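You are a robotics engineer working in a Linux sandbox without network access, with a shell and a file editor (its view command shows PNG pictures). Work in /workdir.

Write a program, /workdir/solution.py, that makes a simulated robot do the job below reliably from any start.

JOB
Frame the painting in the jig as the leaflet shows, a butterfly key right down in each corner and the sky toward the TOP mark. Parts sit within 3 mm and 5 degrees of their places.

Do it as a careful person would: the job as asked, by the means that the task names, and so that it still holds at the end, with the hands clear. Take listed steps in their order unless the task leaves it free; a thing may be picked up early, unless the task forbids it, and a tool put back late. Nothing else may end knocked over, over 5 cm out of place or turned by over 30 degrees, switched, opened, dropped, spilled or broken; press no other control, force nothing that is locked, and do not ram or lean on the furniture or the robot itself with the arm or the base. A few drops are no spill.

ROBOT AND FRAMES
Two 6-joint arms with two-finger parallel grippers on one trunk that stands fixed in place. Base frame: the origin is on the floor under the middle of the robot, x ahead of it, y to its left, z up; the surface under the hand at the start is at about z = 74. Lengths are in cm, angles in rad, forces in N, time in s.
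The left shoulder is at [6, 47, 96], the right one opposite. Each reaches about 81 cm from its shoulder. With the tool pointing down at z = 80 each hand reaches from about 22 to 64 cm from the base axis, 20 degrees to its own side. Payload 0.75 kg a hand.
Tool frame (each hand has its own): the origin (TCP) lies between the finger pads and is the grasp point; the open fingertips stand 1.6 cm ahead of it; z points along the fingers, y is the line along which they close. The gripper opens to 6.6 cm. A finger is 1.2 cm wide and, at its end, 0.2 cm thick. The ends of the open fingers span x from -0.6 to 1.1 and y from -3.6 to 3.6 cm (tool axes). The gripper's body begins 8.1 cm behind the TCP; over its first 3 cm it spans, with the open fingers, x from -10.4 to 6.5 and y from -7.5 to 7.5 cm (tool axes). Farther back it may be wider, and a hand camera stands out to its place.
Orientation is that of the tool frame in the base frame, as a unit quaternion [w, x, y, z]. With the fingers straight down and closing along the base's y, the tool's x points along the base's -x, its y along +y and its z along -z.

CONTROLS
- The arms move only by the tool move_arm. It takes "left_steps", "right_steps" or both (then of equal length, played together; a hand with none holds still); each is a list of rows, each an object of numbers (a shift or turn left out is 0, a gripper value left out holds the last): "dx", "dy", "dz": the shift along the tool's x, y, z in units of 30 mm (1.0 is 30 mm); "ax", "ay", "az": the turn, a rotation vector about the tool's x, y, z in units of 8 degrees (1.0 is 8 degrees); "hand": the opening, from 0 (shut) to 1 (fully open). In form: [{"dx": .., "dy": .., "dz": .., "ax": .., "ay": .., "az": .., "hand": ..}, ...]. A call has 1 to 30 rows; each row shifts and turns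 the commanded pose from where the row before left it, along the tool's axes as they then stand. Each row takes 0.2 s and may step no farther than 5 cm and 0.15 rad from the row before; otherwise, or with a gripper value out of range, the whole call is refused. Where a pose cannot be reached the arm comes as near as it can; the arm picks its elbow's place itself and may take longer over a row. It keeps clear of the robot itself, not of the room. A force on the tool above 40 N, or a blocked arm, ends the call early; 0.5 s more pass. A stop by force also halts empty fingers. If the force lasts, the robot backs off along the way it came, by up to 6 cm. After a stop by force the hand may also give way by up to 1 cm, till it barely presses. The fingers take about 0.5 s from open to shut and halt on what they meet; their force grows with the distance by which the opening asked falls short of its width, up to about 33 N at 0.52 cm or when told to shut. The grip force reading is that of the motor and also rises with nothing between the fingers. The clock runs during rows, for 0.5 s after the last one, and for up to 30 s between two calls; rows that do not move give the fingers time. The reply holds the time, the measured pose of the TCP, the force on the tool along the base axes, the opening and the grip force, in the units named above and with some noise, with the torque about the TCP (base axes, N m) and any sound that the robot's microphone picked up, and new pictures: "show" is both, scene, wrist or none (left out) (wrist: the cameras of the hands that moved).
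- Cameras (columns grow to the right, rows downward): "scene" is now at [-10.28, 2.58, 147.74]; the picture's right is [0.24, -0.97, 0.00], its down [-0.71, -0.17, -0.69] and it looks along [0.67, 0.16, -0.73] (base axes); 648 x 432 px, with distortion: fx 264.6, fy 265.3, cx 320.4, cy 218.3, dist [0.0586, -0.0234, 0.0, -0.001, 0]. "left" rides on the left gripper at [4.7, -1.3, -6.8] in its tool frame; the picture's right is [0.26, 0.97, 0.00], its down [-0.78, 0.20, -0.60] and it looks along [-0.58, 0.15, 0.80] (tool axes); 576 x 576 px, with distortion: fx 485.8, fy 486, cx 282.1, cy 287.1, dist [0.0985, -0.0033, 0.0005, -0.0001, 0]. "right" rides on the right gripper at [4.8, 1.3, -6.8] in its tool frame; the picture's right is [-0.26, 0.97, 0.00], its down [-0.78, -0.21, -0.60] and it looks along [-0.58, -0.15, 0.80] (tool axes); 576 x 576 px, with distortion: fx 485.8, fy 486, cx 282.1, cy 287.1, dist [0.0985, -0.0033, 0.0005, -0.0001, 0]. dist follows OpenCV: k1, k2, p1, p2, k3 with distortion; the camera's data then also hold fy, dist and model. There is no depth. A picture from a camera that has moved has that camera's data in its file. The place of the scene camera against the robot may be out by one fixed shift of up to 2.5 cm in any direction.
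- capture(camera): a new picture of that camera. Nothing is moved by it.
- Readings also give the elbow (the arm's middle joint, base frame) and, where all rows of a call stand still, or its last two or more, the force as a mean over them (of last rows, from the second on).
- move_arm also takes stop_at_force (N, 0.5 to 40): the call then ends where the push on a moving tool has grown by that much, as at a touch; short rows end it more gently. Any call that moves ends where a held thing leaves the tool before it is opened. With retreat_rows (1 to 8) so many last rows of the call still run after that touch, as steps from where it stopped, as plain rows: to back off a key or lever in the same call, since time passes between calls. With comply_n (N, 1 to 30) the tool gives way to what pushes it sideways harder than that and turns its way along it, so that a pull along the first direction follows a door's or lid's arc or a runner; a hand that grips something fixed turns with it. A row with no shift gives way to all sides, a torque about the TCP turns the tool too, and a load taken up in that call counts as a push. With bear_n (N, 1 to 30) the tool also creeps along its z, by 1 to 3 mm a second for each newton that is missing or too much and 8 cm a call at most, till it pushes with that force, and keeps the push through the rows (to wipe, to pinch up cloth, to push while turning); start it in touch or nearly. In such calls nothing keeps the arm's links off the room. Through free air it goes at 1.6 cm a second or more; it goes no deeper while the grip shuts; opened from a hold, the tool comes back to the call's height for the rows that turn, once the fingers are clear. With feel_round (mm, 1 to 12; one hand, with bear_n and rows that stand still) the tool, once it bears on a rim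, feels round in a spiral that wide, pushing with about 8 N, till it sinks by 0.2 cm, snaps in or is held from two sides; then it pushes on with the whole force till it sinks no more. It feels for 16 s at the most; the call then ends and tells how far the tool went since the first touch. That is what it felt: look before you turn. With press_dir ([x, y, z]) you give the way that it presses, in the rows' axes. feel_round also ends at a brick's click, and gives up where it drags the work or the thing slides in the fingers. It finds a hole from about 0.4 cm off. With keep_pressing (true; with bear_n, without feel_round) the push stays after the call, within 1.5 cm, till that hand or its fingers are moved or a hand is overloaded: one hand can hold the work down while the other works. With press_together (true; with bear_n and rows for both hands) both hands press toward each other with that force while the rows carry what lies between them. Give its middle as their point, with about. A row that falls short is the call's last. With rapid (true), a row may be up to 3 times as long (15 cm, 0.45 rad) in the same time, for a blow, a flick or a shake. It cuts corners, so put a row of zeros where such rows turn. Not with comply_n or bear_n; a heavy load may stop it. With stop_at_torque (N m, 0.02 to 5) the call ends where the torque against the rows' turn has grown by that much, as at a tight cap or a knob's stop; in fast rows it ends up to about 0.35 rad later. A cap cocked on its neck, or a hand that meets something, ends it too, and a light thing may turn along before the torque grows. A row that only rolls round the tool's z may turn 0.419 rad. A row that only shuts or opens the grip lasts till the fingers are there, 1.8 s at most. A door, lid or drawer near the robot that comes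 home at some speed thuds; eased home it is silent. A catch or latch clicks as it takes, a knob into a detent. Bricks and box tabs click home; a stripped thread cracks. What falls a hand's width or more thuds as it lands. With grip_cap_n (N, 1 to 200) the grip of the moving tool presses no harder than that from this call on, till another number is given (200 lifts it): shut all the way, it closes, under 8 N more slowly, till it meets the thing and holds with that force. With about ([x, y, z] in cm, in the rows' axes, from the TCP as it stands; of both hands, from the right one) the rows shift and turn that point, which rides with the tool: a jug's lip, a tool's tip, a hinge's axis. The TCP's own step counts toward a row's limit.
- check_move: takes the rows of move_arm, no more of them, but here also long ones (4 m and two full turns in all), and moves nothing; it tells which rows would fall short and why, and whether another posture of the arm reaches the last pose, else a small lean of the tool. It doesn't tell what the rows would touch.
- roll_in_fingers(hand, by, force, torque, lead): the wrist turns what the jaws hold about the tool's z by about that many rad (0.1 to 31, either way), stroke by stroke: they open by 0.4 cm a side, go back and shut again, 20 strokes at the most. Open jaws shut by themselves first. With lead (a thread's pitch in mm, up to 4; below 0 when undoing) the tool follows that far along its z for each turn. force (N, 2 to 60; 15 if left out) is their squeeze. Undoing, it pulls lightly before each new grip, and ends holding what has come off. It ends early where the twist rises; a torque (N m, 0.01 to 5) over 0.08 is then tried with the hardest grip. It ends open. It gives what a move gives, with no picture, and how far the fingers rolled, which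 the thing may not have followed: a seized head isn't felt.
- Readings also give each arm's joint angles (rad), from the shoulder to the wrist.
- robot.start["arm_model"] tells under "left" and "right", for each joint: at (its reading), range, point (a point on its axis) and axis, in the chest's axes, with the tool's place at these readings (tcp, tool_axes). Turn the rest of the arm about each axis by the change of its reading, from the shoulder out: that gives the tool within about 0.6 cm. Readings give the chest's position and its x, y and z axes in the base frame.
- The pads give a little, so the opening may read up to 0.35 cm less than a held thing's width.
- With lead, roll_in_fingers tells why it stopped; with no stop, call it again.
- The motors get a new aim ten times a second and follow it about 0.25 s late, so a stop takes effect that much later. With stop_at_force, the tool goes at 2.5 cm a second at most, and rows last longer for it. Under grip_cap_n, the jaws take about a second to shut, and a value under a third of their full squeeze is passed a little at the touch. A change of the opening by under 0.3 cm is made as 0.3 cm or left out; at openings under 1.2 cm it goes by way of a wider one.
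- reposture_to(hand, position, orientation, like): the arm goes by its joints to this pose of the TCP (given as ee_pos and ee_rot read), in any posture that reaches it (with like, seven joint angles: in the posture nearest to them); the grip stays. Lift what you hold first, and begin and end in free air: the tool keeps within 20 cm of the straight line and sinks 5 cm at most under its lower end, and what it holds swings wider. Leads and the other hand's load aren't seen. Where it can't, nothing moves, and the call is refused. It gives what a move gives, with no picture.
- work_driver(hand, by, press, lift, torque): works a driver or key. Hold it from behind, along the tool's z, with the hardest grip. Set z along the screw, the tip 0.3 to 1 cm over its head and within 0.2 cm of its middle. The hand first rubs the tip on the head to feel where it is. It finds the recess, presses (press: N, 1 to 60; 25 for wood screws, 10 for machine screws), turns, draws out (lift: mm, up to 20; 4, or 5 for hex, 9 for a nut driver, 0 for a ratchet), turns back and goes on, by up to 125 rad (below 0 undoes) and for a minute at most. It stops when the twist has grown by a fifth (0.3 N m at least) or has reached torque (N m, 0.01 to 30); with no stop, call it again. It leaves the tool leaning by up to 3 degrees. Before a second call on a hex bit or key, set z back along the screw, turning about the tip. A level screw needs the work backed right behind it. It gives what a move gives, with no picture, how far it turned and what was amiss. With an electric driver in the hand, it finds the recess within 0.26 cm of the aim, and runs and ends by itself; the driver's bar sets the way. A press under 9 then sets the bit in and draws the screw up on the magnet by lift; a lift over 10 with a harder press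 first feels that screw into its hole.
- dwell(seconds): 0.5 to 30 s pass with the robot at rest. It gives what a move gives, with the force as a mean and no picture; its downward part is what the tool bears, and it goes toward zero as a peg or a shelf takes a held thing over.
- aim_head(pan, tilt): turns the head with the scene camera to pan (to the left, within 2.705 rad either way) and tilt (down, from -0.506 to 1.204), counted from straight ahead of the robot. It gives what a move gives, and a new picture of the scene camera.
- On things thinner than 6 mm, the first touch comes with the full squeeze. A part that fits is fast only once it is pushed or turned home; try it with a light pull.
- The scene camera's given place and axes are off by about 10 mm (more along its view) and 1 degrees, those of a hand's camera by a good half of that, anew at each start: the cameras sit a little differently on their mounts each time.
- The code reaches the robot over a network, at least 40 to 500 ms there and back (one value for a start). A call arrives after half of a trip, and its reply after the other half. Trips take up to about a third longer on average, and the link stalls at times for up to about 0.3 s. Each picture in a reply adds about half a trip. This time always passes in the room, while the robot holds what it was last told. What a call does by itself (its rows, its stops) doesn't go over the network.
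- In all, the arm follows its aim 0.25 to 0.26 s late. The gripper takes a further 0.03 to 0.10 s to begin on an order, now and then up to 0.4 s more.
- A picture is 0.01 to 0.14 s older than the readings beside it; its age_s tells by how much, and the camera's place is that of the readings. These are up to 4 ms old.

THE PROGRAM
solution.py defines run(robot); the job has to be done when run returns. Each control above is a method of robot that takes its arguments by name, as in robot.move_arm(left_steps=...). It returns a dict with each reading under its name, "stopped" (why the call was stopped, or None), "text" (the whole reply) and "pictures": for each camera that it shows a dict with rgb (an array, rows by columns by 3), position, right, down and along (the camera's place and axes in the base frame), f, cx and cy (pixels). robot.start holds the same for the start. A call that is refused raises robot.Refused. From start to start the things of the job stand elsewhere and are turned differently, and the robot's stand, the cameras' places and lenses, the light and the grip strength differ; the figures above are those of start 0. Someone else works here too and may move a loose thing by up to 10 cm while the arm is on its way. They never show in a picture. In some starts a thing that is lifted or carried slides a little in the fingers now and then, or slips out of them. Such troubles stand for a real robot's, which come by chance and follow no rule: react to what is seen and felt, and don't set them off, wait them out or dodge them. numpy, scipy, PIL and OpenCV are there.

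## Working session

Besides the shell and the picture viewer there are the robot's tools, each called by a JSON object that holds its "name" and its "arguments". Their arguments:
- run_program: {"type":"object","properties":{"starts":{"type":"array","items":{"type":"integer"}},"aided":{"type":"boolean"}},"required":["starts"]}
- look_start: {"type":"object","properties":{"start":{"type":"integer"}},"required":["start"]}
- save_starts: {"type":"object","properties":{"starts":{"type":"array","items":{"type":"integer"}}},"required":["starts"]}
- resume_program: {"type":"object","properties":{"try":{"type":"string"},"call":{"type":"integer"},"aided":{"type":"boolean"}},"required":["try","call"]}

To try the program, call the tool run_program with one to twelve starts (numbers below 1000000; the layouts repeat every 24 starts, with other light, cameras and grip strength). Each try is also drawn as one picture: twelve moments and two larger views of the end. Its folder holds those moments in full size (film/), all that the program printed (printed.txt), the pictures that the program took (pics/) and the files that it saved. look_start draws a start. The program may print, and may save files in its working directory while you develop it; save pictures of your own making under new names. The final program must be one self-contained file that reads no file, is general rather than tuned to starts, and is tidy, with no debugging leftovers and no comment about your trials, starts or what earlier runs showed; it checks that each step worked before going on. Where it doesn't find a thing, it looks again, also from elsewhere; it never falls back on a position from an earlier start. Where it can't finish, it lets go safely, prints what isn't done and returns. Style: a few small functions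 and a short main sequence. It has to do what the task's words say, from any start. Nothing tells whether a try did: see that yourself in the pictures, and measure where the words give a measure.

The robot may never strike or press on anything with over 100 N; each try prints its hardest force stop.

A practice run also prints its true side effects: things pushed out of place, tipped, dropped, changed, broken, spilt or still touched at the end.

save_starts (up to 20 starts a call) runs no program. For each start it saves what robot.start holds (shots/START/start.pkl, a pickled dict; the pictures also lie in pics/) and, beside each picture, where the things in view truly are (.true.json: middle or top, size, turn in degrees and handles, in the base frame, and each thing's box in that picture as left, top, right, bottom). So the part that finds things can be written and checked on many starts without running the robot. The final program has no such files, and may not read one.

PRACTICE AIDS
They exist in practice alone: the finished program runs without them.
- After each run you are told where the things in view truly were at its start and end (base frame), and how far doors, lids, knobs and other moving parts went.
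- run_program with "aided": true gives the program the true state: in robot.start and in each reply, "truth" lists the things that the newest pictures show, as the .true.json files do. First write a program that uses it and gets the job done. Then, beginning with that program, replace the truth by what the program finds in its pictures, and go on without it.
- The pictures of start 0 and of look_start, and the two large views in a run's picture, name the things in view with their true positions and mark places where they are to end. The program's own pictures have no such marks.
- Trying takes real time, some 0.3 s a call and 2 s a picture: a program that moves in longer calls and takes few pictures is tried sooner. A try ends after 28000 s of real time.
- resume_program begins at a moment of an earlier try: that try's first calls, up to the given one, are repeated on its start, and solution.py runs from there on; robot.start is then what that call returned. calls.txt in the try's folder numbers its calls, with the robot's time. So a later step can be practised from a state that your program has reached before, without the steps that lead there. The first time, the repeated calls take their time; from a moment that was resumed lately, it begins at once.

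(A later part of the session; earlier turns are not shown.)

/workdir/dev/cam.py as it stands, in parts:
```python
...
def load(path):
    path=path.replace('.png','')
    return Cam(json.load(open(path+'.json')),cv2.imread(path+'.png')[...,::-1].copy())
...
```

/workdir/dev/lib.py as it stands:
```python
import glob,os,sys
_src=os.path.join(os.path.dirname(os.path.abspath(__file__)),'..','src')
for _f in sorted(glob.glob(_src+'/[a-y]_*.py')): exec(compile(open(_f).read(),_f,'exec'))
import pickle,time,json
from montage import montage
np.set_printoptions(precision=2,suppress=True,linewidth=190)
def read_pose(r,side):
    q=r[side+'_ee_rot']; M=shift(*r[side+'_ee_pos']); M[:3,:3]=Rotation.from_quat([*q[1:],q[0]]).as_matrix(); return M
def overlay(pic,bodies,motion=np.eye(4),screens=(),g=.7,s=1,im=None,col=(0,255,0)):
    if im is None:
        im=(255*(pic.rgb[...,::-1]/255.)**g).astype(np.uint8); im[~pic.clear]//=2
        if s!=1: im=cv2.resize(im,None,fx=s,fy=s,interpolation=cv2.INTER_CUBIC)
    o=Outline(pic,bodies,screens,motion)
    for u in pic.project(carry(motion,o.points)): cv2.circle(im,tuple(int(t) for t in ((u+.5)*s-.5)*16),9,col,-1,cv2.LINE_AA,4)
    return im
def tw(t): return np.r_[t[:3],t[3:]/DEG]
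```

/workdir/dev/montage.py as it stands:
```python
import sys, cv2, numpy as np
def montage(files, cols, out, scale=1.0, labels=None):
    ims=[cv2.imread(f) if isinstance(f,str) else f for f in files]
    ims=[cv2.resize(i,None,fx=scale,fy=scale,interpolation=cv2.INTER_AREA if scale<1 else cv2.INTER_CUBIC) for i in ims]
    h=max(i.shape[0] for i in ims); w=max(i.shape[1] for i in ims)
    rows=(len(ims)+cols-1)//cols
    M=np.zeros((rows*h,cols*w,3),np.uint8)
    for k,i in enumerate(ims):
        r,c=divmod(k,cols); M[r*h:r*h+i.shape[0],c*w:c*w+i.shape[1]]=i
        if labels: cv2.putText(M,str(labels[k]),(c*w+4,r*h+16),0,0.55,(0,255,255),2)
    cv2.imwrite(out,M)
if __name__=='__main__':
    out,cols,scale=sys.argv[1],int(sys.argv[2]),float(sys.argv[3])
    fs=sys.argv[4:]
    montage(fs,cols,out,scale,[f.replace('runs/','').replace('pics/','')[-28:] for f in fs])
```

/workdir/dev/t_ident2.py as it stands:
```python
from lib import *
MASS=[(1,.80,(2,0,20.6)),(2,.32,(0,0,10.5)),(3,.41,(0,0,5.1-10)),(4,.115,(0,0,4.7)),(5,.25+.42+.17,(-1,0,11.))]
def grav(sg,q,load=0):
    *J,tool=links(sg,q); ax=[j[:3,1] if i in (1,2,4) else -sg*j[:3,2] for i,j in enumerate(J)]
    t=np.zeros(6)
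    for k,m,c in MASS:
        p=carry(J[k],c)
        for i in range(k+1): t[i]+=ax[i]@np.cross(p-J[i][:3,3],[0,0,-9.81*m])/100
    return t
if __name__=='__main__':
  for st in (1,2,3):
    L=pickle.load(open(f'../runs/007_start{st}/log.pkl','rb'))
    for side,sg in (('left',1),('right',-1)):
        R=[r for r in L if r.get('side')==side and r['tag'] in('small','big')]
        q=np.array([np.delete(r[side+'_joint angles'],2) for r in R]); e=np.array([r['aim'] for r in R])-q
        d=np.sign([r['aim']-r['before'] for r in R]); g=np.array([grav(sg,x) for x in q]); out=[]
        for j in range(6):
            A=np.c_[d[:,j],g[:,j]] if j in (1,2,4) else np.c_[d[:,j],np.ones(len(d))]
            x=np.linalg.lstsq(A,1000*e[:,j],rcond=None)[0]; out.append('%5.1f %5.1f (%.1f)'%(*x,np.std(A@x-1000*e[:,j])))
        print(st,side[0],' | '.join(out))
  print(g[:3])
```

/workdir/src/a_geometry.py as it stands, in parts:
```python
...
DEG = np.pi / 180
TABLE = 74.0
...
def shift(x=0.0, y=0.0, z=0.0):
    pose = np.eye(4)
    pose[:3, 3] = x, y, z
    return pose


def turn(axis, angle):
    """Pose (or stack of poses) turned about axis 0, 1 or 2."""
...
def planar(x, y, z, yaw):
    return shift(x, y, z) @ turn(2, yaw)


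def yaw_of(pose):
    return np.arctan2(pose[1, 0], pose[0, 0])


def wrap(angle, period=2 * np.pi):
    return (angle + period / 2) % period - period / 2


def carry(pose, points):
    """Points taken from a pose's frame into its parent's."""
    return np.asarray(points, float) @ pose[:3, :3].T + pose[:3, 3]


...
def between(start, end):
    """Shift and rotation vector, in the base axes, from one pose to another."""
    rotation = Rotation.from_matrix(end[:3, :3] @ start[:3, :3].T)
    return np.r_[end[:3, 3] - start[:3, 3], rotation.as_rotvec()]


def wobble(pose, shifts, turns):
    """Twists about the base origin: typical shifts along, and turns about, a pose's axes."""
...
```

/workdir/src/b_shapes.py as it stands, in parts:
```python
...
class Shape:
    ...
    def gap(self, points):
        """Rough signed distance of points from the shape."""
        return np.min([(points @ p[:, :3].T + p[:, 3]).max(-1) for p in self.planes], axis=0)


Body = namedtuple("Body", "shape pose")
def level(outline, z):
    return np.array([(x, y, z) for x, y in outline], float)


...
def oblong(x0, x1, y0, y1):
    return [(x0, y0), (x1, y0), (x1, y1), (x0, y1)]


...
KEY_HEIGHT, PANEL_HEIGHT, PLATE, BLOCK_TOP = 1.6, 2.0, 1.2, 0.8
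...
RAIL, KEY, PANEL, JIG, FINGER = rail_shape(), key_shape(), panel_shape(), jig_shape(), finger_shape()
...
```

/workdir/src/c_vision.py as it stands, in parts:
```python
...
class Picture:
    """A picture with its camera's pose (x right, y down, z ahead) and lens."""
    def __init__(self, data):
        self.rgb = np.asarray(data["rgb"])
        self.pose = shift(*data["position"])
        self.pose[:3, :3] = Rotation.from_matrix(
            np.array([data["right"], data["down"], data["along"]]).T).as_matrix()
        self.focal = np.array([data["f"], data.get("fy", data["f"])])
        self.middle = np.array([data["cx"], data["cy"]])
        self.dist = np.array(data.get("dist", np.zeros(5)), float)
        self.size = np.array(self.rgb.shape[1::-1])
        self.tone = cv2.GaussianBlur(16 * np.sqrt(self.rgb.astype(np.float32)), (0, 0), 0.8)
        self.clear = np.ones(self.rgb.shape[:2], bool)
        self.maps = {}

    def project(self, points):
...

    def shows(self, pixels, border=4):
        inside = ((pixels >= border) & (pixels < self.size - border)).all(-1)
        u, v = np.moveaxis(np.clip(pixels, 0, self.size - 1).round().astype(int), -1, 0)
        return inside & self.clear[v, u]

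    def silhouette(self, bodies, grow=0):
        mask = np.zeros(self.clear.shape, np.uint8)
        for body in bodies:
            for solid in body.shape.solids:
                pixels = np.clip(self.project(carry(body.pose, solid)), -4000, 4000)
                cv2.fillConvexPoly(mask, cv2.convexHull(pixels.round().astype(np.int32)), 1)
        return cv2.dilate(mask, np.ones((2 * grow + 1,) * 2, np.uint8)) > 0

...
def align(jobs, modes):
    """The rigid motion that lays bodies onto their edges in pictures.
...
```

```bash
cd /workdir/dev; python3 - <<'E'
from lib import *
from t_ident2 import grav
V=pickle.load(open('views.pkl','rb'))
L=pickle.load(open('../runs/006_start12/log.pkl','rb'))
for k,v in V.items():
    if k[0]=='006_start12' and v['tag']=='jig':
        sg=1 if v['side']=='left' else -1
        print(k[1],v['q'],v['read'][:3,3],grav(sg,v['q']),v['F'],tw(between(v['read'],v['true'])),L[k[1]]['pictures'][v['side']]['age_s'],'short' in L[k[1]]['text'])
E
```

```text
16 [0.88 0.7  0.9  0.04 1.9  0.1 ] [35.3  10.27 95.4 ] [ 0.    9.01  3.89 -0.02 -0.26 -0.  ] [-3.9, 4.5, -1.3] [ 0.26 -0.46 -0.02  1.58  0.96  0.97] 0.052 False
17 [ 0.81  0.47  1.39 -0.13  1.43 -0.73] [38.61 16.44 91.72] [ 0.    7.9   3.89  0.06 -0.09  0.  ] [3.5, -4.0, -0.3] [ 0.18 -0.54 -0.08  1.32  0.92  1.49] 0.042 False
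18 [0.94 0.62 1.12 0.13 1.52 0.92] [33.15  5.53 92.19] [ 0.    8.77  4.03 -0.06 -0.06 -0.  ] [-3.3, 5.2, -1.1] [ 0.29 -0.33 -0.1   1.53  1.24  0.98] 0.05 False
19 [ 0.94  0.2   2.07 -0.08  0.64  0.22] [30.04 15.73 85.59] [ 0.    5.9   3.49  0.05  0.3  -0.  ] [2.5, -2.8, -1.7] [ 0.36 -0.43 -0.25  1.38  1.3   1.51] 0.03 False
20 [ 0.87  0.57  1.25 -0.36  1.38 -1.4 ] [43.07 13.56 91.68] [ 0.    8.51  3.98  0.25 -0.05  0.  ] [-3.1, 3.7, 0.0] [ 0.17 -0.43 -0.17  0.95  0.53  1.75] 0.029 False
21 [ 0.85  1.12  0.24 -0.11  2.13 -0.3 ] [41.63  9.02 91.44] [ 0.   10.21  3.8   0.07 -0.25 -0.  ] [-1.9, 2.0, 1.2] [-0.01 -0.25 -0.07  1.54  0.83  1.29] 0.023 True
22 [ 0.98  0.78  1.13 -0.65  1.26 -1.48] [45.96  8.4  87.18] [ 0.    9.37  3.95  0.46 -0.07  0.  ] [4.7, -5.6, -0.6] [ 0.25 -0.31 -0.21  0.65  0.04  2.04] 0.031 False
23 [ 0.65  1.02  0.58 -0.01  1.55 -2.01] [52.55 11.7  85.6 ] [ 0.   10.31  4.1  -0.06 -0.05  0.  ] [-5.8, 5.6, -0.3] [-0.01 -0.43 -0.17  0.78  1.16  1.31] 0.043 False
24 [ 0.65  1.18  0.28  0.01  1.72 -2.07] [52.76 10.91 85.24] [ 0.   10.57  4.05 -0.09 -0.08  0.  ] [-5.1, 2.5, 1.5] [-0.64  0.02 -1.12  1.8   2.55  1.23] 0.037 True
25 [ 0.74  0.43  1.88 -0.1   0.49 -0.75] [41.31 16.26 82.  ] [ 0.    7.21  3.45 -0.01  0.38 -0.02] [2.5, -3.8, -1.4] [ 0.23 -0.47 -0.3   0.87  1.37  1.63] 0.04 False
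26 [ 0.88  0.61  1.3  -0.42  1.23 -1.07] [44.27 12.52 88.96] [ 0.    8.67  3.98  0.28  0.01 -0.01] [-4.5, 5.0, -0.5] [ 0.22 -0.39 -0.22  0.84  0.46  1.87] 0.029 False
51 [0.95 1.02 0.27 0.06 2.15 0.33] [35.14 -4.46 95.67] [ 0.    9.99  3.78 -0.02 -0.21 -0.  ] [-2.2, -2.7, 0.4] [-0.01 -1.43 -0.39 -1.49  1.85  2.89] 0.044 True
52 [ 0.9   0.56  1.23 -0.14  1.48 -0.51] [ 37.77 -11.15  92.01] [ 0.    8.48  4.    0.09 -0.05 -0.  ] [4.8, 4.9, 0.0] [ 0.25 -1.    0.1  -1.41  1.14  3.03] 0.034 False
53 [1.   0.81 0.76 0.1  1.62 1.12] [33.94  0.4  92.43] [ 0.    9.7   4.14 -0.02 -0.01  0.  ] [-4.7, -6.9, -0.1] [ 0.28 -1.19  0.09 -0.96  0.55  3.36] 0.043 False
54 [ 1.07  0.33  1.89 -0.25  0.68  0.59] [30.19 -9.64 85.29] [ 0.    6.85  3.62  0.15  0.28 -0.  ] [2.2, 3.8, -0.7] [ 0.41 -0.96 -0.05 -2.17  0.1   2.87] 0.046 False
55 [ 0.95  0.71  1.   -0.38  1.51 -1.24] [42.52 -8.63 92.31] [ 0.    9.22  4.07  0.28 -0.05 -0.  ] [-5.2, -5.7, -0.8] [ 0.23 -1.05  0.03 -1.7   1.27  2.43] 0.051 False
56 [ 0.94  1.1   0.25 -0.3   2.02 -0.77] [42.16 -6.57 92.18] [ 0.   10.26  3.88  0.2  -0.15 -0.  ] [-2.7, -2.4, 0.7] [ 0.07 -1.2   0.12 -1.09  1.81  2.34] 0.03 True
57 [ 1.02  0.67  1.31 -0.72  0.9  -1.78] [45.1  -3.52 88.05] [0.   9.08 4.09 0.4  0.1  0.  ] [3.9, 4.7, -2.0] [ 0.5  -1.31 -0.09 -1.71  0.69  1.94] 0.038 False
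58 [ 0.82  1.1   0.37 -0.16  1.5  -2.36] [51.07 -3.43 87.67] [ 0.   10.61  4.23  0.1   0.1  -0.  ] [-4.5, -5.8, -0.1] [-0.45 -1.84 -1.45 -1.85  2.05  2.86] 0.025 True
59 [ 0.82  1.16  0.27 -0.16  1.56 -2.38] [51.01 -3.36 87.48] [ 0.   10.67  4.2   0.1   0.09  0.  ] [-2.6, -2.4, 0.2] [-0.19 -1.42 -0.07 -1.04  0.52  2.75] 0.033 True
60 [ 0.74  0.48  1.86 -0.06  0.27 -1.28] [ 43.52 -12.81  81.91] [ 0.    7.52  3.49 -0.05  0.51 -0.04] [3.0, 3.5, -0.7] [ 0.07 -0.76 -0.24 -2.2  -0.12  3.24] 0.039 False
61 [ 1.    0.51  1.55 -0.75  0.87 -1.12] [43.06 -8.59 89.08] [ 0.    8.17  3.95  0.38  0.08 -0.03] [-3.0, -4.2, 0.7] [ 0.47 -1.16 -0.08 -2.    0.27  2.09] 0.051 False
```

```bash
cd /workdir/dev; cat > t_top.py <<'E'
from lib import *
def topview(p,z,cell=.2,x0=15,x1=85,y0=-55,y1=60):
    xs,ys=np.meshgrid(np.arange(x1,x0,-cell),np.arange(y1,y0,-cell),indexing='ij')
    uv=p.project(np.stack([xs,ys,np.full_like(xs,z)],-1)).astype(np.float32)
    return cv2.remap(p.rgb,uv,None,cv2.INTER_CUBIC)
ims=[]
for st in (1,2,3):
    L=pickle.load(open(f'../runs/007_start{st}/log.pkl','rb')); r=[r for r in L if r['tag']=='scene'][0]
    ims.append(topview(Picture(r['pictures']['scene']),75.5)[...,::-1].copy())
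for st in (0,5,7,11,14,20):
    r=pickle.load(open(f'../shots/{st}/start.pkl','rb')); ims.append(topview(Picture(r['pictures']['scene']),75.5)[...,::-1].copy())
montage(ims,3,'m.png',1)
E
python3 t_top.py
```

```text
(no output)
```

View /workdir/dev/m.png

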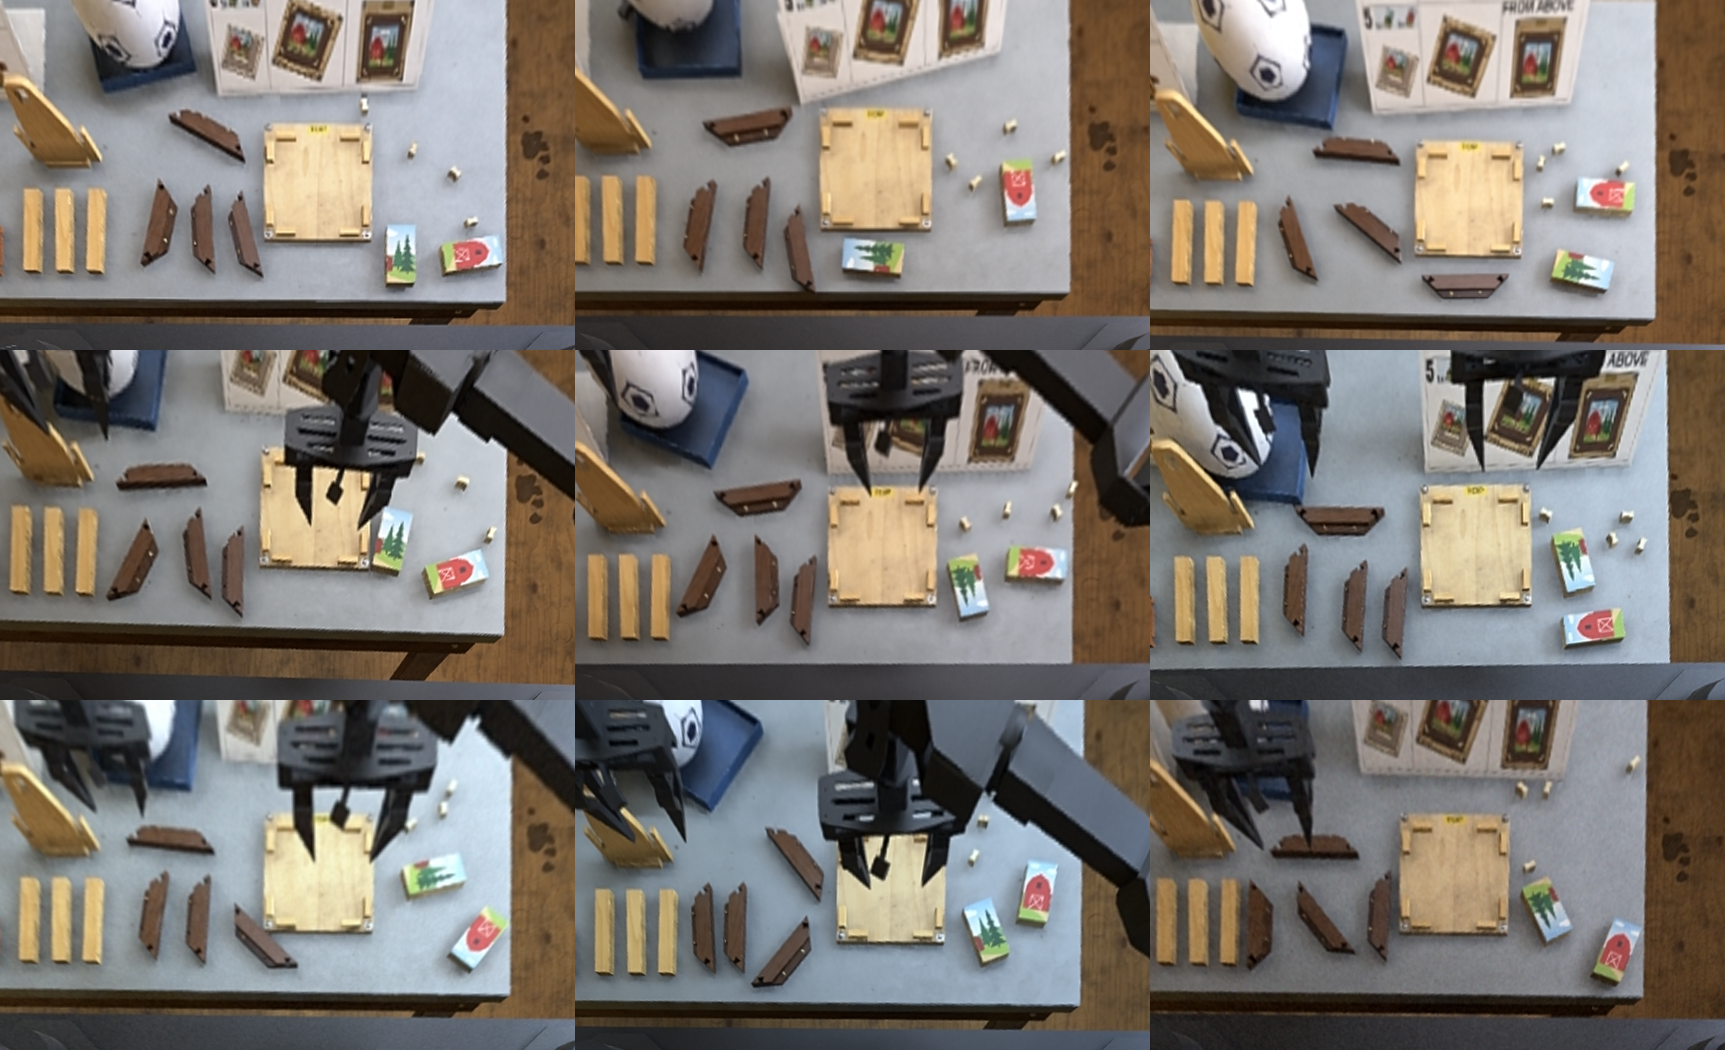

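```bash
cd /workdir/dev; cat > t_col.py <<'E'
from lib import *
from collections import defaultdict
S=defaultdict(list); strips=[]
for st in range(24):
    r=pickle.load(open(f'../shots/{st}/start.pkl','rb')); p=Picture(r['pictures']['scene'])
    tr=json.load(open(glob.glob(f'../shots/{st}/pics/*scene*.true.json')[0]))['things']
    def col(P):
        uv=p.project(np.atleast_2d(P)).astype(np.float32)[None]; return cv2.remap(p.rgb,uv,None,cv2.INTER_LINEAR)[0].astype(float)
    g=np.array([(x,y,74) for x in range(30,70) for y in range(-40,40)]); c=col(g); lum=c.mean(1)
    sat=c.std(1)/lum; ok=(sat<.12)&(lum>70); grey=np.median(c[ok],0); S['grey'].append(grey)
    # shift from rails
    best=None
    rails=[t for t in tr if t['name']=='walnut rail']
    P=np.concatenate([carry(planar(*t['centre'][:2],75.8,t['yaw']*DEG),[(x,y,0) for x in range(-6,7) for y in(-1.8,-.6,.6)]) for t in rails])
    d=min(((dx,dy,0) for dx in np.arange(-4,4,.3) for dy in np.arange(-4,4,.3)),key=lambda d:np.abs(col(P+d)/grey-[.6,.35,.3]).sum())
    S['rail'].append(np.median(col(P+d),0)/grey)
    for t in tr:
        M=planar(*np.add(t['centre'],d)[:2],t['foot_top_z'][1],t['yaw']*DEG)
        if 'panel' in t['name']:
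            xs,ys=np.meshgrid(np.linspace(-7,7,56),np.linspace(-7,7,56)); im=col(carry(M,np.c_[xs.ravel(),ys.ravel(),0*xs.ravel()])).reshape(56,56,3)/grey
            S[t['name']].append(im)
        if 'key' in t['name'] and t['name']!='handle key':
            c=col(carry(M,[(x,y,0) for x in np.arange(-1.5,1.6,.3) for y in np.arange(-1.5,1.6,.3)]))/grey; S['key'].append(c[np.argsort(-c[:,0])[:6]].mean(0))
for k in ('grey','rail','key'): print(k,np.percentile(S[k],[5,25,50,75,95],axis=0).round(2).tolist())
ims=[]
for k in ('barn panel','spruce panel'):
    m=np.median(S[k],0); ims.append(cv2.resize(np.clip(m*150,0,255).astype(np.uint8)[...,::-1],None,fx=6,fy=6))
    print(k,[m[y,28].round(2).tolist() for y in range(6,52,5)])
montage(ims,2,'m.png',1)
E
python3 t_col.py
```

```text
grey [[138.3, 142.15, 144.3], [148.5, 153.5, 152.75], [155.5, 158.0, 164.0], [167.25, 167.25, 171.0], [172.85, 183.95, 184.7]]
rail [[0.57, 0.41, 0.32], [0.59, 0.42, 0.33], [0.6, 0.44, 0.35], [0.62, 0.45, 0.36], [0.64, 0.47, 0.38]]
key [[0.44, 0.43, 0.42], [1.37, 1.32, 1.24], [1.48, 1.44, 1.29], [1.6, 1.52, 1.36], [1.66, 1.59, 1.44]]
barn panel [[1.14, 1.19, 0.8], [1.26, 1.15, 0.76], [1.33, 0.79, 0.69], [1.38, 0.69, 0.68], [1.36, 0.63, 0.62], [1.3, 0.6, 0.6], [1.3, 0.67, 0.67], [1.28, 1.32, 1.4], [1.25, 1.37, 1.46], [1.12, 1.21, 1.25]]
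spruce panel [[1.09, 1.22, 0.76], [1.01, 1.14, 0.64], [0.59, 0.81, 0.58], [0.55, 0.74, 0.58], [0.65, 0.85, 0.68], [1.0, 1.1, 1.07], [1.22, 1.34, 1.37], [1.18, 1.36, 1.46], [1.14, 1.31, 1.41], [1.03, 1.1, 1.14]]
```

View /workdir/dev/m.png

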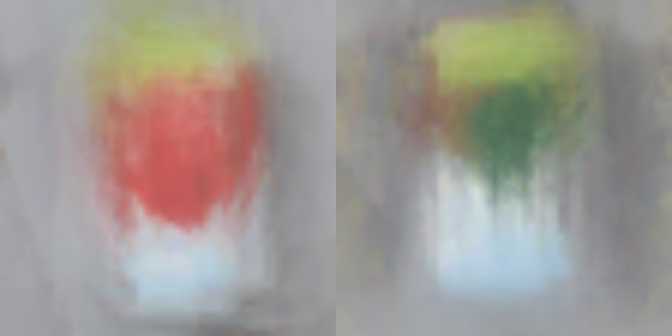

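```bash
cd /workdir && cat > src/e_finding.py <<'E'
# ---------------------------------------------------------------- finding things by their colours

# Colour as a multiple of the table's grey, and how far its log brightness and hue may stray.
COLOURS = {"table": ((0.9, 0.9, 0.9), 0.45, 0.1), "walnut": ((0.6, 0.44, 0.37), 0.6, 0.25),
           "ply": ((1.42, 1.22, 0.88), 0.35, 0.2), "maple": ((1.42, 1.35, 1.15), 0.3, 0.13),
           "barn": ((1.33, 0.6, 0.6), 0.5, 0.45), "spruce": ((0.52, 0.74, 0.56), 0.55, 0.24),
           "lawn": ((1.08, 1.2, 0.7), 0.4, 0.25), "sky": ((1.17, 1.32, 1.45), 0.3, 0.15)}
Kind = namedtuple("Kind", "name shape height cell turns patches")


def panel_kind(motif):
    return Kind(motif + " panel", PANEL, PANEL_HEIGHT, 0.4, 24, [
        ("lawn", 0.3, oblong(-5.7, -3.8, -2.7, 2.7)), (motif, 0.7, oblong(-3, 1.5, -1.8, 1.8)),
        ("sky", 0.3, oblong(3.8, 5.7, -2.7, 2.7))])


JIGS = Kind("jig", JIG, 0, 0.6, 48, [
    ("ply", 2.5, oblong(-11.1, 12.9, -11.1, 11.1)), ("ply", -1.9, oblong(-13.1, 14.9, -13.1, 13.1))])
RAILS = Kind("rail", RAIL, 1.3, 0.35, 36, [
    ("walnut", 2.0, [(-8.9, 0), (8.9, 0), (4.8, 4.1), (-4.8, 4.1)]),
    ("walnut", -1.5, [(-10.9, -0.9), (10.9, -0.9), (5.1, 5.0), (-5.1, 5.0)])])
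KEYS = Kind("key", KEY, 1.3, 0.2, 1, [
    ("maple", 1.0, oblong(-0.5, 0.5, -0.5, 0.5)), ("maple", -1.5, oblong(-2.2, 2.2, -2.2, 2.2)),
    ("ply", -0.7, oblong(-2.2, 2.2, -2.2, 2.2)), ("table", 0.4, oblong(-2.2, 2.2, -2.2, 2.2))])
BARNS, SPRUCES = panel_kind("barn"), panel_kind("spruce")


def table_grey(picture):
    """The table's colour in a picture: the commonest among the nearly grey pixels."""
    rgb = picture.rgb[::4, ::4][picture.clear[::4, ::4]].astype(float) + 1
    rgb = rgb[(rgb.std(1) < 0.09 * rgb.mean(1)) & (rgb.mean(1) > 75)]
    if len(rgb) < 50:
        return np.full(3, 150.0)
    grey = np.median(rgb, axis=0)
    for _ in range(4):
        near = np.argsort(norm(np.log(rgb / grey) * 1.0, axis=1))[:len(rgb) // 2]
        grey = rgb[near].mean(0)
    return grey


def likeness(picture, points, colour):
    """How well (0 to 1) the picture shows a colour at a grid of points."""
    pixels = picture.project(points)
    rgb = cv2.remap(picture.smooth, pixels.astype(np.float32), None, cv2.INTER_LINEAR)
    ratio, brightness, hue = COLOURS[colour]
    off = np.log((rgb + 1) / table_grey(picture) / ratio)
    mean = off.mean(-1)
    miss = (mean / brightness) ** 2 + ((off - mean[..., None]) ** 2).sum(-1) / hue ** 2
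    return (picture.shows(pixels, 1) / (1 + miss ** 2)).astype(np.float32)


def spot(picture, kind, area, floor=TABLE, most=6):
    """Likely poses of a kind of thing within an area (x0, x1, y0, y1), as (score, pose), best first."""
    half = int(max(norm(outline, axis=1).max() for *_, outline in kind.patches) / kind.cell) + 1
    margin = half * kind.cell
    xs, ys = (np.arange(low - margin, high + margin, kind.cell) for low, high in (area[:2], area[2:]))
    grid = np.stack(np.broadcast_arrays(xs[None], ys[:, None], floor + kind.height), -1)
    maps = {colour: likeness(picture, grid, colour) for colour, *_ in kind.patches}
    yaws = np.arange(kind.turns) * 2 * np.pi / kind.turns
    scores = np.zeros((kind.turns, len(ys) - 2 * half, len(xs) - 2 * half), np.float32)
    for i, yaw in enumerate(yaws):
        for colour, weight, outline in kind.patches:
            corners = carry(turn(2, yaw), level(outline, 0))[:, :2] / kind.cell + half
            patch = cv2.fillConvexPoly(np.zeros((2 * half + 1,) * 2, np.uint8),
                                       (corners * 16).round().astype(np.int32), 1, shift=4)
            scores[i] += weight / patch.sum() * cv2.matchTemplate(
                maps[colour], patch.astype(np.float32), cv2.TM_CCORR)
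    found, best = [], scores.max(0)
    for _ in range(most):
        v, u = np.unravel_index(best.argmax(), best.shape)
        pose = planar(xs[u + half], ys[v + half], floor, yaws[scores[:, v, u].argmax()])
        found.append((best[v, u], pose))
        local = carry(inv(pose), grid[half:-half, half:-half])
        best[(np.abs(local[..., 0]) < 1.5 * margin ** 0.85) & (np.abs(local[..., 1] - 0.2) < 0.5 * margin)] = -9
    return found


E
python3 - <<'E'
s=open('/workdir/src/c_vision.py').read()
s=s.replace("""        self.tone = cv2.GaussianBlur(16 * np.sqrt(self.rgb.astype(np.float32)), (0, 0), 0.8)
""","""        self.smooth = cv2.GaussianBlur(self.rgb.astype(np.float32), (0, 0), 0.8)
        self.tone = cv2.GaussianBlur(16 * np.sqrt(self.rgb.astype(np.float32)), (0, 0), 0.8)
""")
open('/workdir/src/c_vision.py','w').write(s)
E
cd dev; cat > t_spot.py <<'E'
from lib import *
def truth(st):
    T={}
    for f in glob.glob(f'../shots/{st}/pics/*.true.json'):
        for t in json.load(open(f))['things']: T[t['name'],tuple(t['centre'])]=t
    return list(T.values())
def true_pose(t):
    M=planar(*t['centre'][:2],74,t['yaw']*DEG)
    return M@shift(y=-2.15) if 'rail' in t['name'] else M@turn(2,np.pi/2) if 'panel' in t['name'] else M
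NAMES={'rail':'walnut rail','key':'butterfly key','barn panel':'barn panel','spruce panel':'spruce panel'}
if __name__=='__main__':
  for st in range(24):
    r=pickle.load(open(f'../shots/{st}/start.pkl','rb')); p=Picture(r['pictures']['scene']); tr=truth(st); out=[]
    t=time.time()
    s,P=spot(p,JIGS,(30,65,-25,25),75.2,1)[0]; out.append('jig %.2f %s %d'%(s,P[:2,3].round(1),yaw_of(P)/DEG))
    for k in (RAILS,KEYS,BARNS,SPRUCES):
        TP=[true_pose(t) for t in tr if t['name']==NAMES[k.name]]; o=''
        for s,P in spot(p,k,(22,82,-50,55),most=6 if k in(RAILS,KEYS) else 2):
            ok=any(norm((P-Q)[:2,3])<4.5 and (k is KEYS or abs(wrap(yaw_of(P)-yaw_of(Q)))<.3) for Q in TP)
            o+=' %s%2d'%('+' if ok else '-',100*s)
        out.append(k.name[0]+o)
    print(st,' |'.join(out),round(time.time()-t,1))
E
python3 t_spot.py
```

```text
0 jig 0.58 [54.6 -2.8] 180 |r +81 +70 +70 -67 -67 +65 |k +62 +48 -44 +42 -42 -36 |b +88 -69 |s -81 -60 0.4
1 jig 0.71 [49.2 -3.4] 180 |r +83 +76 +76 +61 -56 -50 |k +58 +51 +50 -43 -43 -43 |b +110 -79 |s +94 -61 0.4
2 jig 0.76 [52.8 -0.4] 180 |r +81 +79 +75 +63 -44 -43 |k +56 +50 +50 -49 +44 -38 |b +93 -64 |s +88 -56 0.4
3 jig 0.77 [45. -4.] 0 |r -79 -77 -71 -47 -47 -40 |k -58 -41 -40 -40 -40 -37 |b -94 -69 |s -85 -70 0.4
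4 jig 0.82 [49.8 -2.2] 0 |r +77 +72 +61 +60 -45 -45 |k +56 -54 +50 +48 -39 -38 |b -99 -71 |s +95 -60 0.4
5 jig 0.78 [46.8 -1.6] 180 |r +85 +75 +72 +70 -52 -52 |k +56 +53 +45 -42 +42 -39 |b +96 -77 |s +80 -59 0.4
6 jig 0.72 [47.4 -4. ] 0 |r +80 +78 -76 +68 -44 -39 |k +50 +50 +49 -44 -44 -44 |b +94 -66 |s +84 -59 0.4
7 jig 0.79 [45.6 -5.2] 0 |r +80 +78 +73 +60 -52 -52 |k +53 +52 -52 +48 +48 -46 |b +102 -65 |s +85 -60 0.4
8 jig 0.86 [51.  -0.4] 180 |r +80 +78 +72 +67 -54 -48 |k +58 +57 +55 -48 +46 -40 |b +113 -80 |s +90 -66 0.4
9 jig 0.59 [48.   0.8] 0 |r +80 +80 +72 +59 -53 -51 |k -58 -53 -50 -50 -45 -44 |b -98 -69 |s +90 -57 0.4
10 jig 0.84 [ 46.2 -11.8] 0 |r +84 +77 +70 -52 +49 -47 |k +49 +48 -39 -39 -34 -33 |b +97 -72 |s +87 -63 0.4
11 jig 0.61 [51.6 -4. ] 180 |r +80 +75 +73 -53 -52 +51 |k +51 +51 -44 -33 -32 -31 |b +90 -68 |s +77 -66 0.4
12 jig 0.93 [43.2  8. ] 180 |r +81 +80 +79 +72 -56 -55 |k +63 +59 +57 +55 -43 -34 |b +110 -75 |s +97 -74 0.4
13 jig 0.87 [52.2 -0.4] 180 |r +83 +81 +78 +77 -50 -50 |k +64 +56 +53 -52 -49 +46 |b +102 -70 |s +95 -73 0.4
14 jig 0.59 [46.8 -5.2] 90 |r +84 +83 +80 +78 -53 -51 |k +72 +62 -48 -46 -39 -33 |b +105 -74 |s +93 -62 0.4
15 jig 0.64 [46.8  0.8] 180 |r +82 +79 -66 +63 -54 -53 |k +52 +50 +48 +47 -45 -43 |b +86 -71 |s +81 -66 0.4
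16 jig 0.72 [47.4  0.2] 180 |r +82 +79 +71 -60 -51 -49 |k -50 +50 +49 -45 +42 +40 |b +105 -71 |s +91 -61 0.4
17 jig 0.72 [41.4  2. ] 0 |r +82 +79 +76 -68 -48 -48 |k +54 -45 +45 -45 -45 -44 |b -86 -67 |s -85 -63 0.4
18 jig 0.81 [49.8 -5.2] 0 |r +85 +82 +76 -54 -54 -54 |k +63 +49 +47 -46 -42 -39 |b +97 -75 |s +92 -64 0.4
19 jig 0.82 [49.2 -0.4] 0 |r +82 +77 +77 -55 +47 -42 |k +67 +57 +56 -46 -43 -43 |b +103 -75 |s +90 -79 0.4
20 jig 0.90 [49.8 -1. ] 0 |r +75 +70 +65 +55 -54 -50 |k +73 +66 +65 +59 -47 +43 |b +106 -70 |s +89 -62 0.4
21 jig 0.72 [47.4 -1. ] 180 |r -81 +77 -74 -74 -50 -48 |k -73 +72 -67 -43 -39 -38 |b +110 -68 |s -98 -65 0.4
22 jig 0.78 [43.8 -2.2] 0 |r +89 +79 +74 +74 -51 -45 |k +55 -50 -50 +47 -45 +45 |b -88 +70 |s +88 -59 0.4
23 jig 0.79 [54.6 -5.2] 0 |r +84 +81 -72 -69 -62 +56 |k +62 +57 -51 +50 -43 -41 |b +105 -72 |s +90 -56 0.4
```

```bash
cd /workdir && python3 - <<'E'
s=open('src/e_finding.py').read()
a=s.index('Kind = namedtuple'); b=s.index('def table_grey')
s=s[:a]+'''Kind = namedtuple("Kind", "name shape height cell turns patches")


def panel_kind(motif):
    return Kind(motif + " panel", PANEL, PANEL_HEIGHT, 0.4, 24, [
        (motif, 0.55, oblong(-3, 1.5, -1.8, 1.8)), ("lawn", 0.25, oblong(-5.7, -3.8, -2.7, 2.7)),
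        ("sky", 0.2, oblong(3.8, 5.7, -2.7, 2.7))])


JIGS = Kind("jig", JIG, 0, 0.6, 48, [
    ("ply", 2.5, oblong(-11.1, 12.9, -11.1, 11.1)), ("ply", -1.9, oblong(-13.1, 14.9, -13.1, 13.1))])
RAILS = Kind("rail", RAIL, 1.3, 0.35, 36, [
    ("walnut", 2.0, [(-8.9, 0), (8.9, 0), (4.8, 4.1), (-4.8, 4.1)]),
    ("walnut", -1.5, [(-10.9, -0.9), (10.9, -0.9), (5.1, 5.0), (-5.1, 5.0)])])
KEYS = Kind("key", KEY, 1.3, 0.2, 1, [
    ("maple", 0.8, oblong(-0.5, 0.5, -0.5, 0.5)), ("maple", -1.2, oblong(-2.4, 2.4, -2.4, 2.4)),
    ("table", 1.0, oblong(-3, 3, -3, 3)), ("table", -0.5, oblong(-0.8, 0.8, -0.8, 0.8))])
BARNS, SPRUCES = panel_kind("barn"), panel_kind("spruce")


'''+s[b:]
a=s.index('def likeness')
s=s[:a]+'''def likeness(picture, pixels, colour):
    """How well (0 to 1) the picture shows a colour at a grid of pixels."""
    rgb = cv2.remap(picture.smooth, pixels.astype(np.float32), None, cv2.INTER_LINEAR)
    ratio, brightness, hue = COLOURS[colour]
    off = np.log((rgb + 1) / table_grey(picture) / ratio)
    mean = off.mean(-1)
    miss = (mean / brightness) ** 2 + ((off - mean[..., None]) ** 2).sum(-1) / hue ** 2
    return (1 / (1 + miss ** 2)).astype(np.float32)


def spot(picture, kind, area, floor=TABLE, known=(), most=6):
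    """Likely poses of a kind of thing in an area (x0, x1, y0, y1), as (score, pose), best first.

    What the known bodies cover in the picture counts neither for nor against a place.
    """
    half = int(max(norm(outline, axis=1).max() for *_, outline in kind.patches) / kind.cell) + 1
    xs, ys = (np.arange(low - half * kind.cell, high + half * kind.cell, kind.cell)
              for low, high in (area[:2], area[2:]))
    grid = np.stack(np.broadcast_arrays(xs[None], ys[:, None], floor + kind.height), -1)
    pixels = picture.project(grid)
    valid = picture.shows(pixels, 1, ~picture.silhouette(known, 1)).astype(np.float32)
    maps = {colour: valid * likeness(picture, pixels, colour) for colour, *_ in kind.patches}
    yaws = np.arange(kind.turns) * 2 * np.pi / kind.turns
    scores = np.zeros((kind.turns, len(ys) - 2 * half, len(xs) - 2 * half), np.float32)
    for i, yaw in enumerate(yaws):
        for n, (colour, weight, outline) in enumerate(kind.patches):
            corners = carry(turn(2, yaw), level(outline, 0))[:, :2] / kind.cell + half
            patch = cv2.fillConvexPoly(np.zeros((2 * half + 1,) * 2, np.float32),
                                       (corners * 16).round().astype(np.int32), 1, shift=4)
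            seen, total = (cv2.matchTemplate(m, patch / patch.sum(), cv2.TM_CCORR)
                           for m in (valid, maps[colour]))
            scores[i] += weight * total / np.maximum(seen, 0.6) - (n == 0) * (seen < 0.4)
    found, best = [], scores.max(0)
    for _ in range(most):
        v, u = np.unravel_index(best.argmax(), best.shape)
        pose = planar(xs[u + half], ys[v + half], floor, yaws[scores[:, v, u].argmax()])
        found.append((best[v, u], pose))
        best[kind.shape.gap(carry(inv(pose), grid[half:-half, half:-half])) < 1.8] = -9
    return found


'''
open('src/e_finding.py','w').write(s)
s=open('src/c_vision.py').read()
s=s.replace("""    def shows(self, pixels, border=4):
""","""    def shows(self, pixels, border=4, mask=True):
""").replace("return inside & self.clear[v, u]","return inside & (self.clear & mask)[v, u]")
open('src/c_vision.py','w').write(s)
E
cd dev; cat > t_spot2.py <<'E'
from t_spot import *
JP={}
for st in range(24):
    r=pickle.load(open(f'../shots/{st}/start.pkl','rb')); p=Picture(r['pictures']['scene']); tr=truth(st); out=[]
    s,J=spot(p,JIGS,(30,65,-25,25),75.2,most=1)[0]
    J=max([(f.score,f.motion@P) for P in [planar(*J[:3,3]+[dx,0,0],0) for dx in (0,-1.8)] for f in [align([(p,[Body(JIG,P)],[])],wobble(P,[1,1,0],[0,0,2*DEG]))]],key=lambda a:a[0])[1]
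    known=[Body(JIG,J)]; d=None
    for k in (RAILS,BARNS,SPRUCES,KEYS):
        TP=[true_pose(t) for t in tr if t['name']==NAMES[k.name]]; o=''
        F=spot(p,k,(22,82,-50,55),known=known,most=6 if k in(RAILS,KEYS) else 2)
        if d is None:
            c=[(Q-P)[:2,3] for s,P in F[:3] for Q in TP]; d=min(c,key=lambda d:sum(min(3,min(norm((Q-P)[:2,3]-d) for s,P in F)) for Q in TP)+.1*norm(d))
            d=np.mean([x for x in c if norm(x-d)<2],0)
        for s,P in F:
            ok=any(norm((Q-P)[:2,3]-d)<2.5 and (k is KEYS or abs(wrap(yaw_of(P)-yaw_of(Q)))<.3) for Q in TP)
            o+=' %s%2d'%('+' if ok else '-',100*s)
            if ok: known.append(Body(k.shape,P))
        out.append(k.name[0]+o)
    JP[st]=J[:2,3]+d
    print(st,'jig',JP[st].round(1),'%.1f'%(yaw_of(J)/DEG),'d',d.round(1),' |'.join(out))
pickle.dump(JP,open('jigs.pkl','wb'))
E
python3 t_spot2.py
```

```text
0 jig [54.8 -1.7] -1.6 d [1.7 1.4] r +81 +70 +70 -67 -67 +65 |b +67 -49 |s -62 -42 |k +76 -70 -68 -65 -60 +59
1 jig [50.  -1.1] -0.2 d [3.  2.3] r +83 +76 +76 +60 -56 -50 |b +85 -45 |s +71 -38 |k +74 -73 -70 -70 +69 -66
2 jig [50.2 -1.9] -0.3 d [-0.7 -1.7] r +81 +79 +75 +63 -47 -44 |b +71 -47 |s +71 -42 |k +79 +68 -68 -67 -65 -65
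3 jig [50.6 -1.2] -1.0 d [5.3 2.8] r +79 +77 +71 -47 +47 -42 |b -71 -42 |s +65 -41 |k +95 -69 -65 -64 -62 -60
4 jig [50.2 -2.4] 0.1 d [ 0.2 -0.9] r +77 +72 +61 +60 +51 -48 |b +77 -44 |s +74 -43 |k -75 +73 -72 -70 -68 -64
5 jig [45.6 -1.1] 0.1 d [0.1 0.4] r +85 +75 +72 +70 -52 -52 |b +74 -46 |s +61 -40 |k +74 -71 -68 -62 +60 -60
6 jig [51.1 -1. ] 0.2 d [3.3 3. ] r +80 +78 +76 +68 +46 -45 |b +72 -44 |s +65 -45 |k -71 -70 +68 +67 -64 -64
7 jig [46.  -6.4] 0.7 d [ 0.5 -1.2] r +80 +78 +73 +59 -52 -52 |b +78 -43 |s +65 -42 |k +72 -71 +71 -68 -65 -63
8 jig [50.8 -1.5] 0.0 d [ 1.5 -1.1] r +80 +78 +72 +67 -54 -50 |b +87 -45 |s +68 -44 |k +79 +79 +76 -63 -63 -61
9 jig [50.7 -1.1] -0.4 d [ 2.1 -2.2] r +80 +80 +72 +59 -53 -51 |b -75 -51 |s -68 -44 |k -74 -71 -70 -67 -66 -63
10 jig [ 45.3 -11.8] 0.6 d [-0.7 -0.2] r +84 +77 +70 -52 +49 -49 |b +75 -42 |s +67 -40 |k +75 +67 -67 -60 -60 -59
11 jig [50.6 -1.4] -0.6 d [0.3 2.4] r +80 +75 +73 -53 -52 +51 |b +69 -49 |s +59 -44 |k -73 -71 -68 -67 -66 -65
12 jig [40.3  8. ] -0.6 d [-0.8  0.1] r +81 +80 +79 +72 -56 -55 |b +84 -45 |s +74 -43 |k +89 +89 +85 +76 -68 -60
13 jig [50.4 -2. ] -0.3 d [ 0.1 -2. ] r +83 +81 +78 +77 -50 -50 |b +78 -45 |s +73 -49 |k +86 +82 +69 -67 +66 -66
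14 jig [50.3 -1.6] -0.5 d [2.2 1.7] r +84 +83 +80 +78 -53 -51 |b +81 -46 |s +71 -47 |k +88 +73 -64 -62 -61 -61
15 jig [44.5  4.1] -0.4 d [0.1 3.5] r +82 +79 +74 +63 -54 -53 |b +65 -53 |s +62 -44 |k -72 -65 -63 +60 -59 -59
16 jig [45.1 -1.9] -0.2 d [-0.6 -2.6] r +82 +79 +71 -60 -51 -49 |b +80 -47 |s +70 -39 |k -71 -70 -70 +66 +65 -63
17 jig [45.3  3.6] -0.5 d [3.9 1.5] r +82 +79 +76 +66 -48 -48 |b +66 -50 |s -65 -44 |k +73 +69 -69 -68 +68 -61
18 jig [50.3 -2.3] -0.3 d [0.4 2.4] r +85 +82 +76 -54 -54 -54 |b +74 -45 |s +71 -42 |k +97 -84 -72 -72 +72 -72
19 jig [50.9 -1.5] -0.0 d [ 1.7 -1.4] r +82 +77 +77 -55 +47 +46 |b +78 -44 |s +69 -46 |k +76 -72 -66 -65 -62 -62
20 jig [50.7 -1.5] -0.5 d [ 0.8 -0.5] r +75 +70 +65 +55 -55 -54 |b +82 -46 |s +69 -47 |k +104 +97 +95 -67 +66 -65
21 jig [50.4 -1.8] -0.3 d [ 4.5 -1. ] r +81 +77 +74 +74 -50 -48 |b +85 -45 |s +75 -44 |k +105 +97 +96 -65 -64 -60
22 jig [45.5 -2. ] -0.4 d [ 1.6 -0.3] r +89 +79 +74 +74 -51 -45 |b +67 -47 |s +67 -38 |k -71 +68 -68 -66 -64 -64
23 jig [55.4 -1.5] -0.1 d [0.9 3.3] r +84 +81 +79 -72 -69 -62 |b +80 -48 |s +70 -42 |k +70 -67 -66 +63 -62 -57
```

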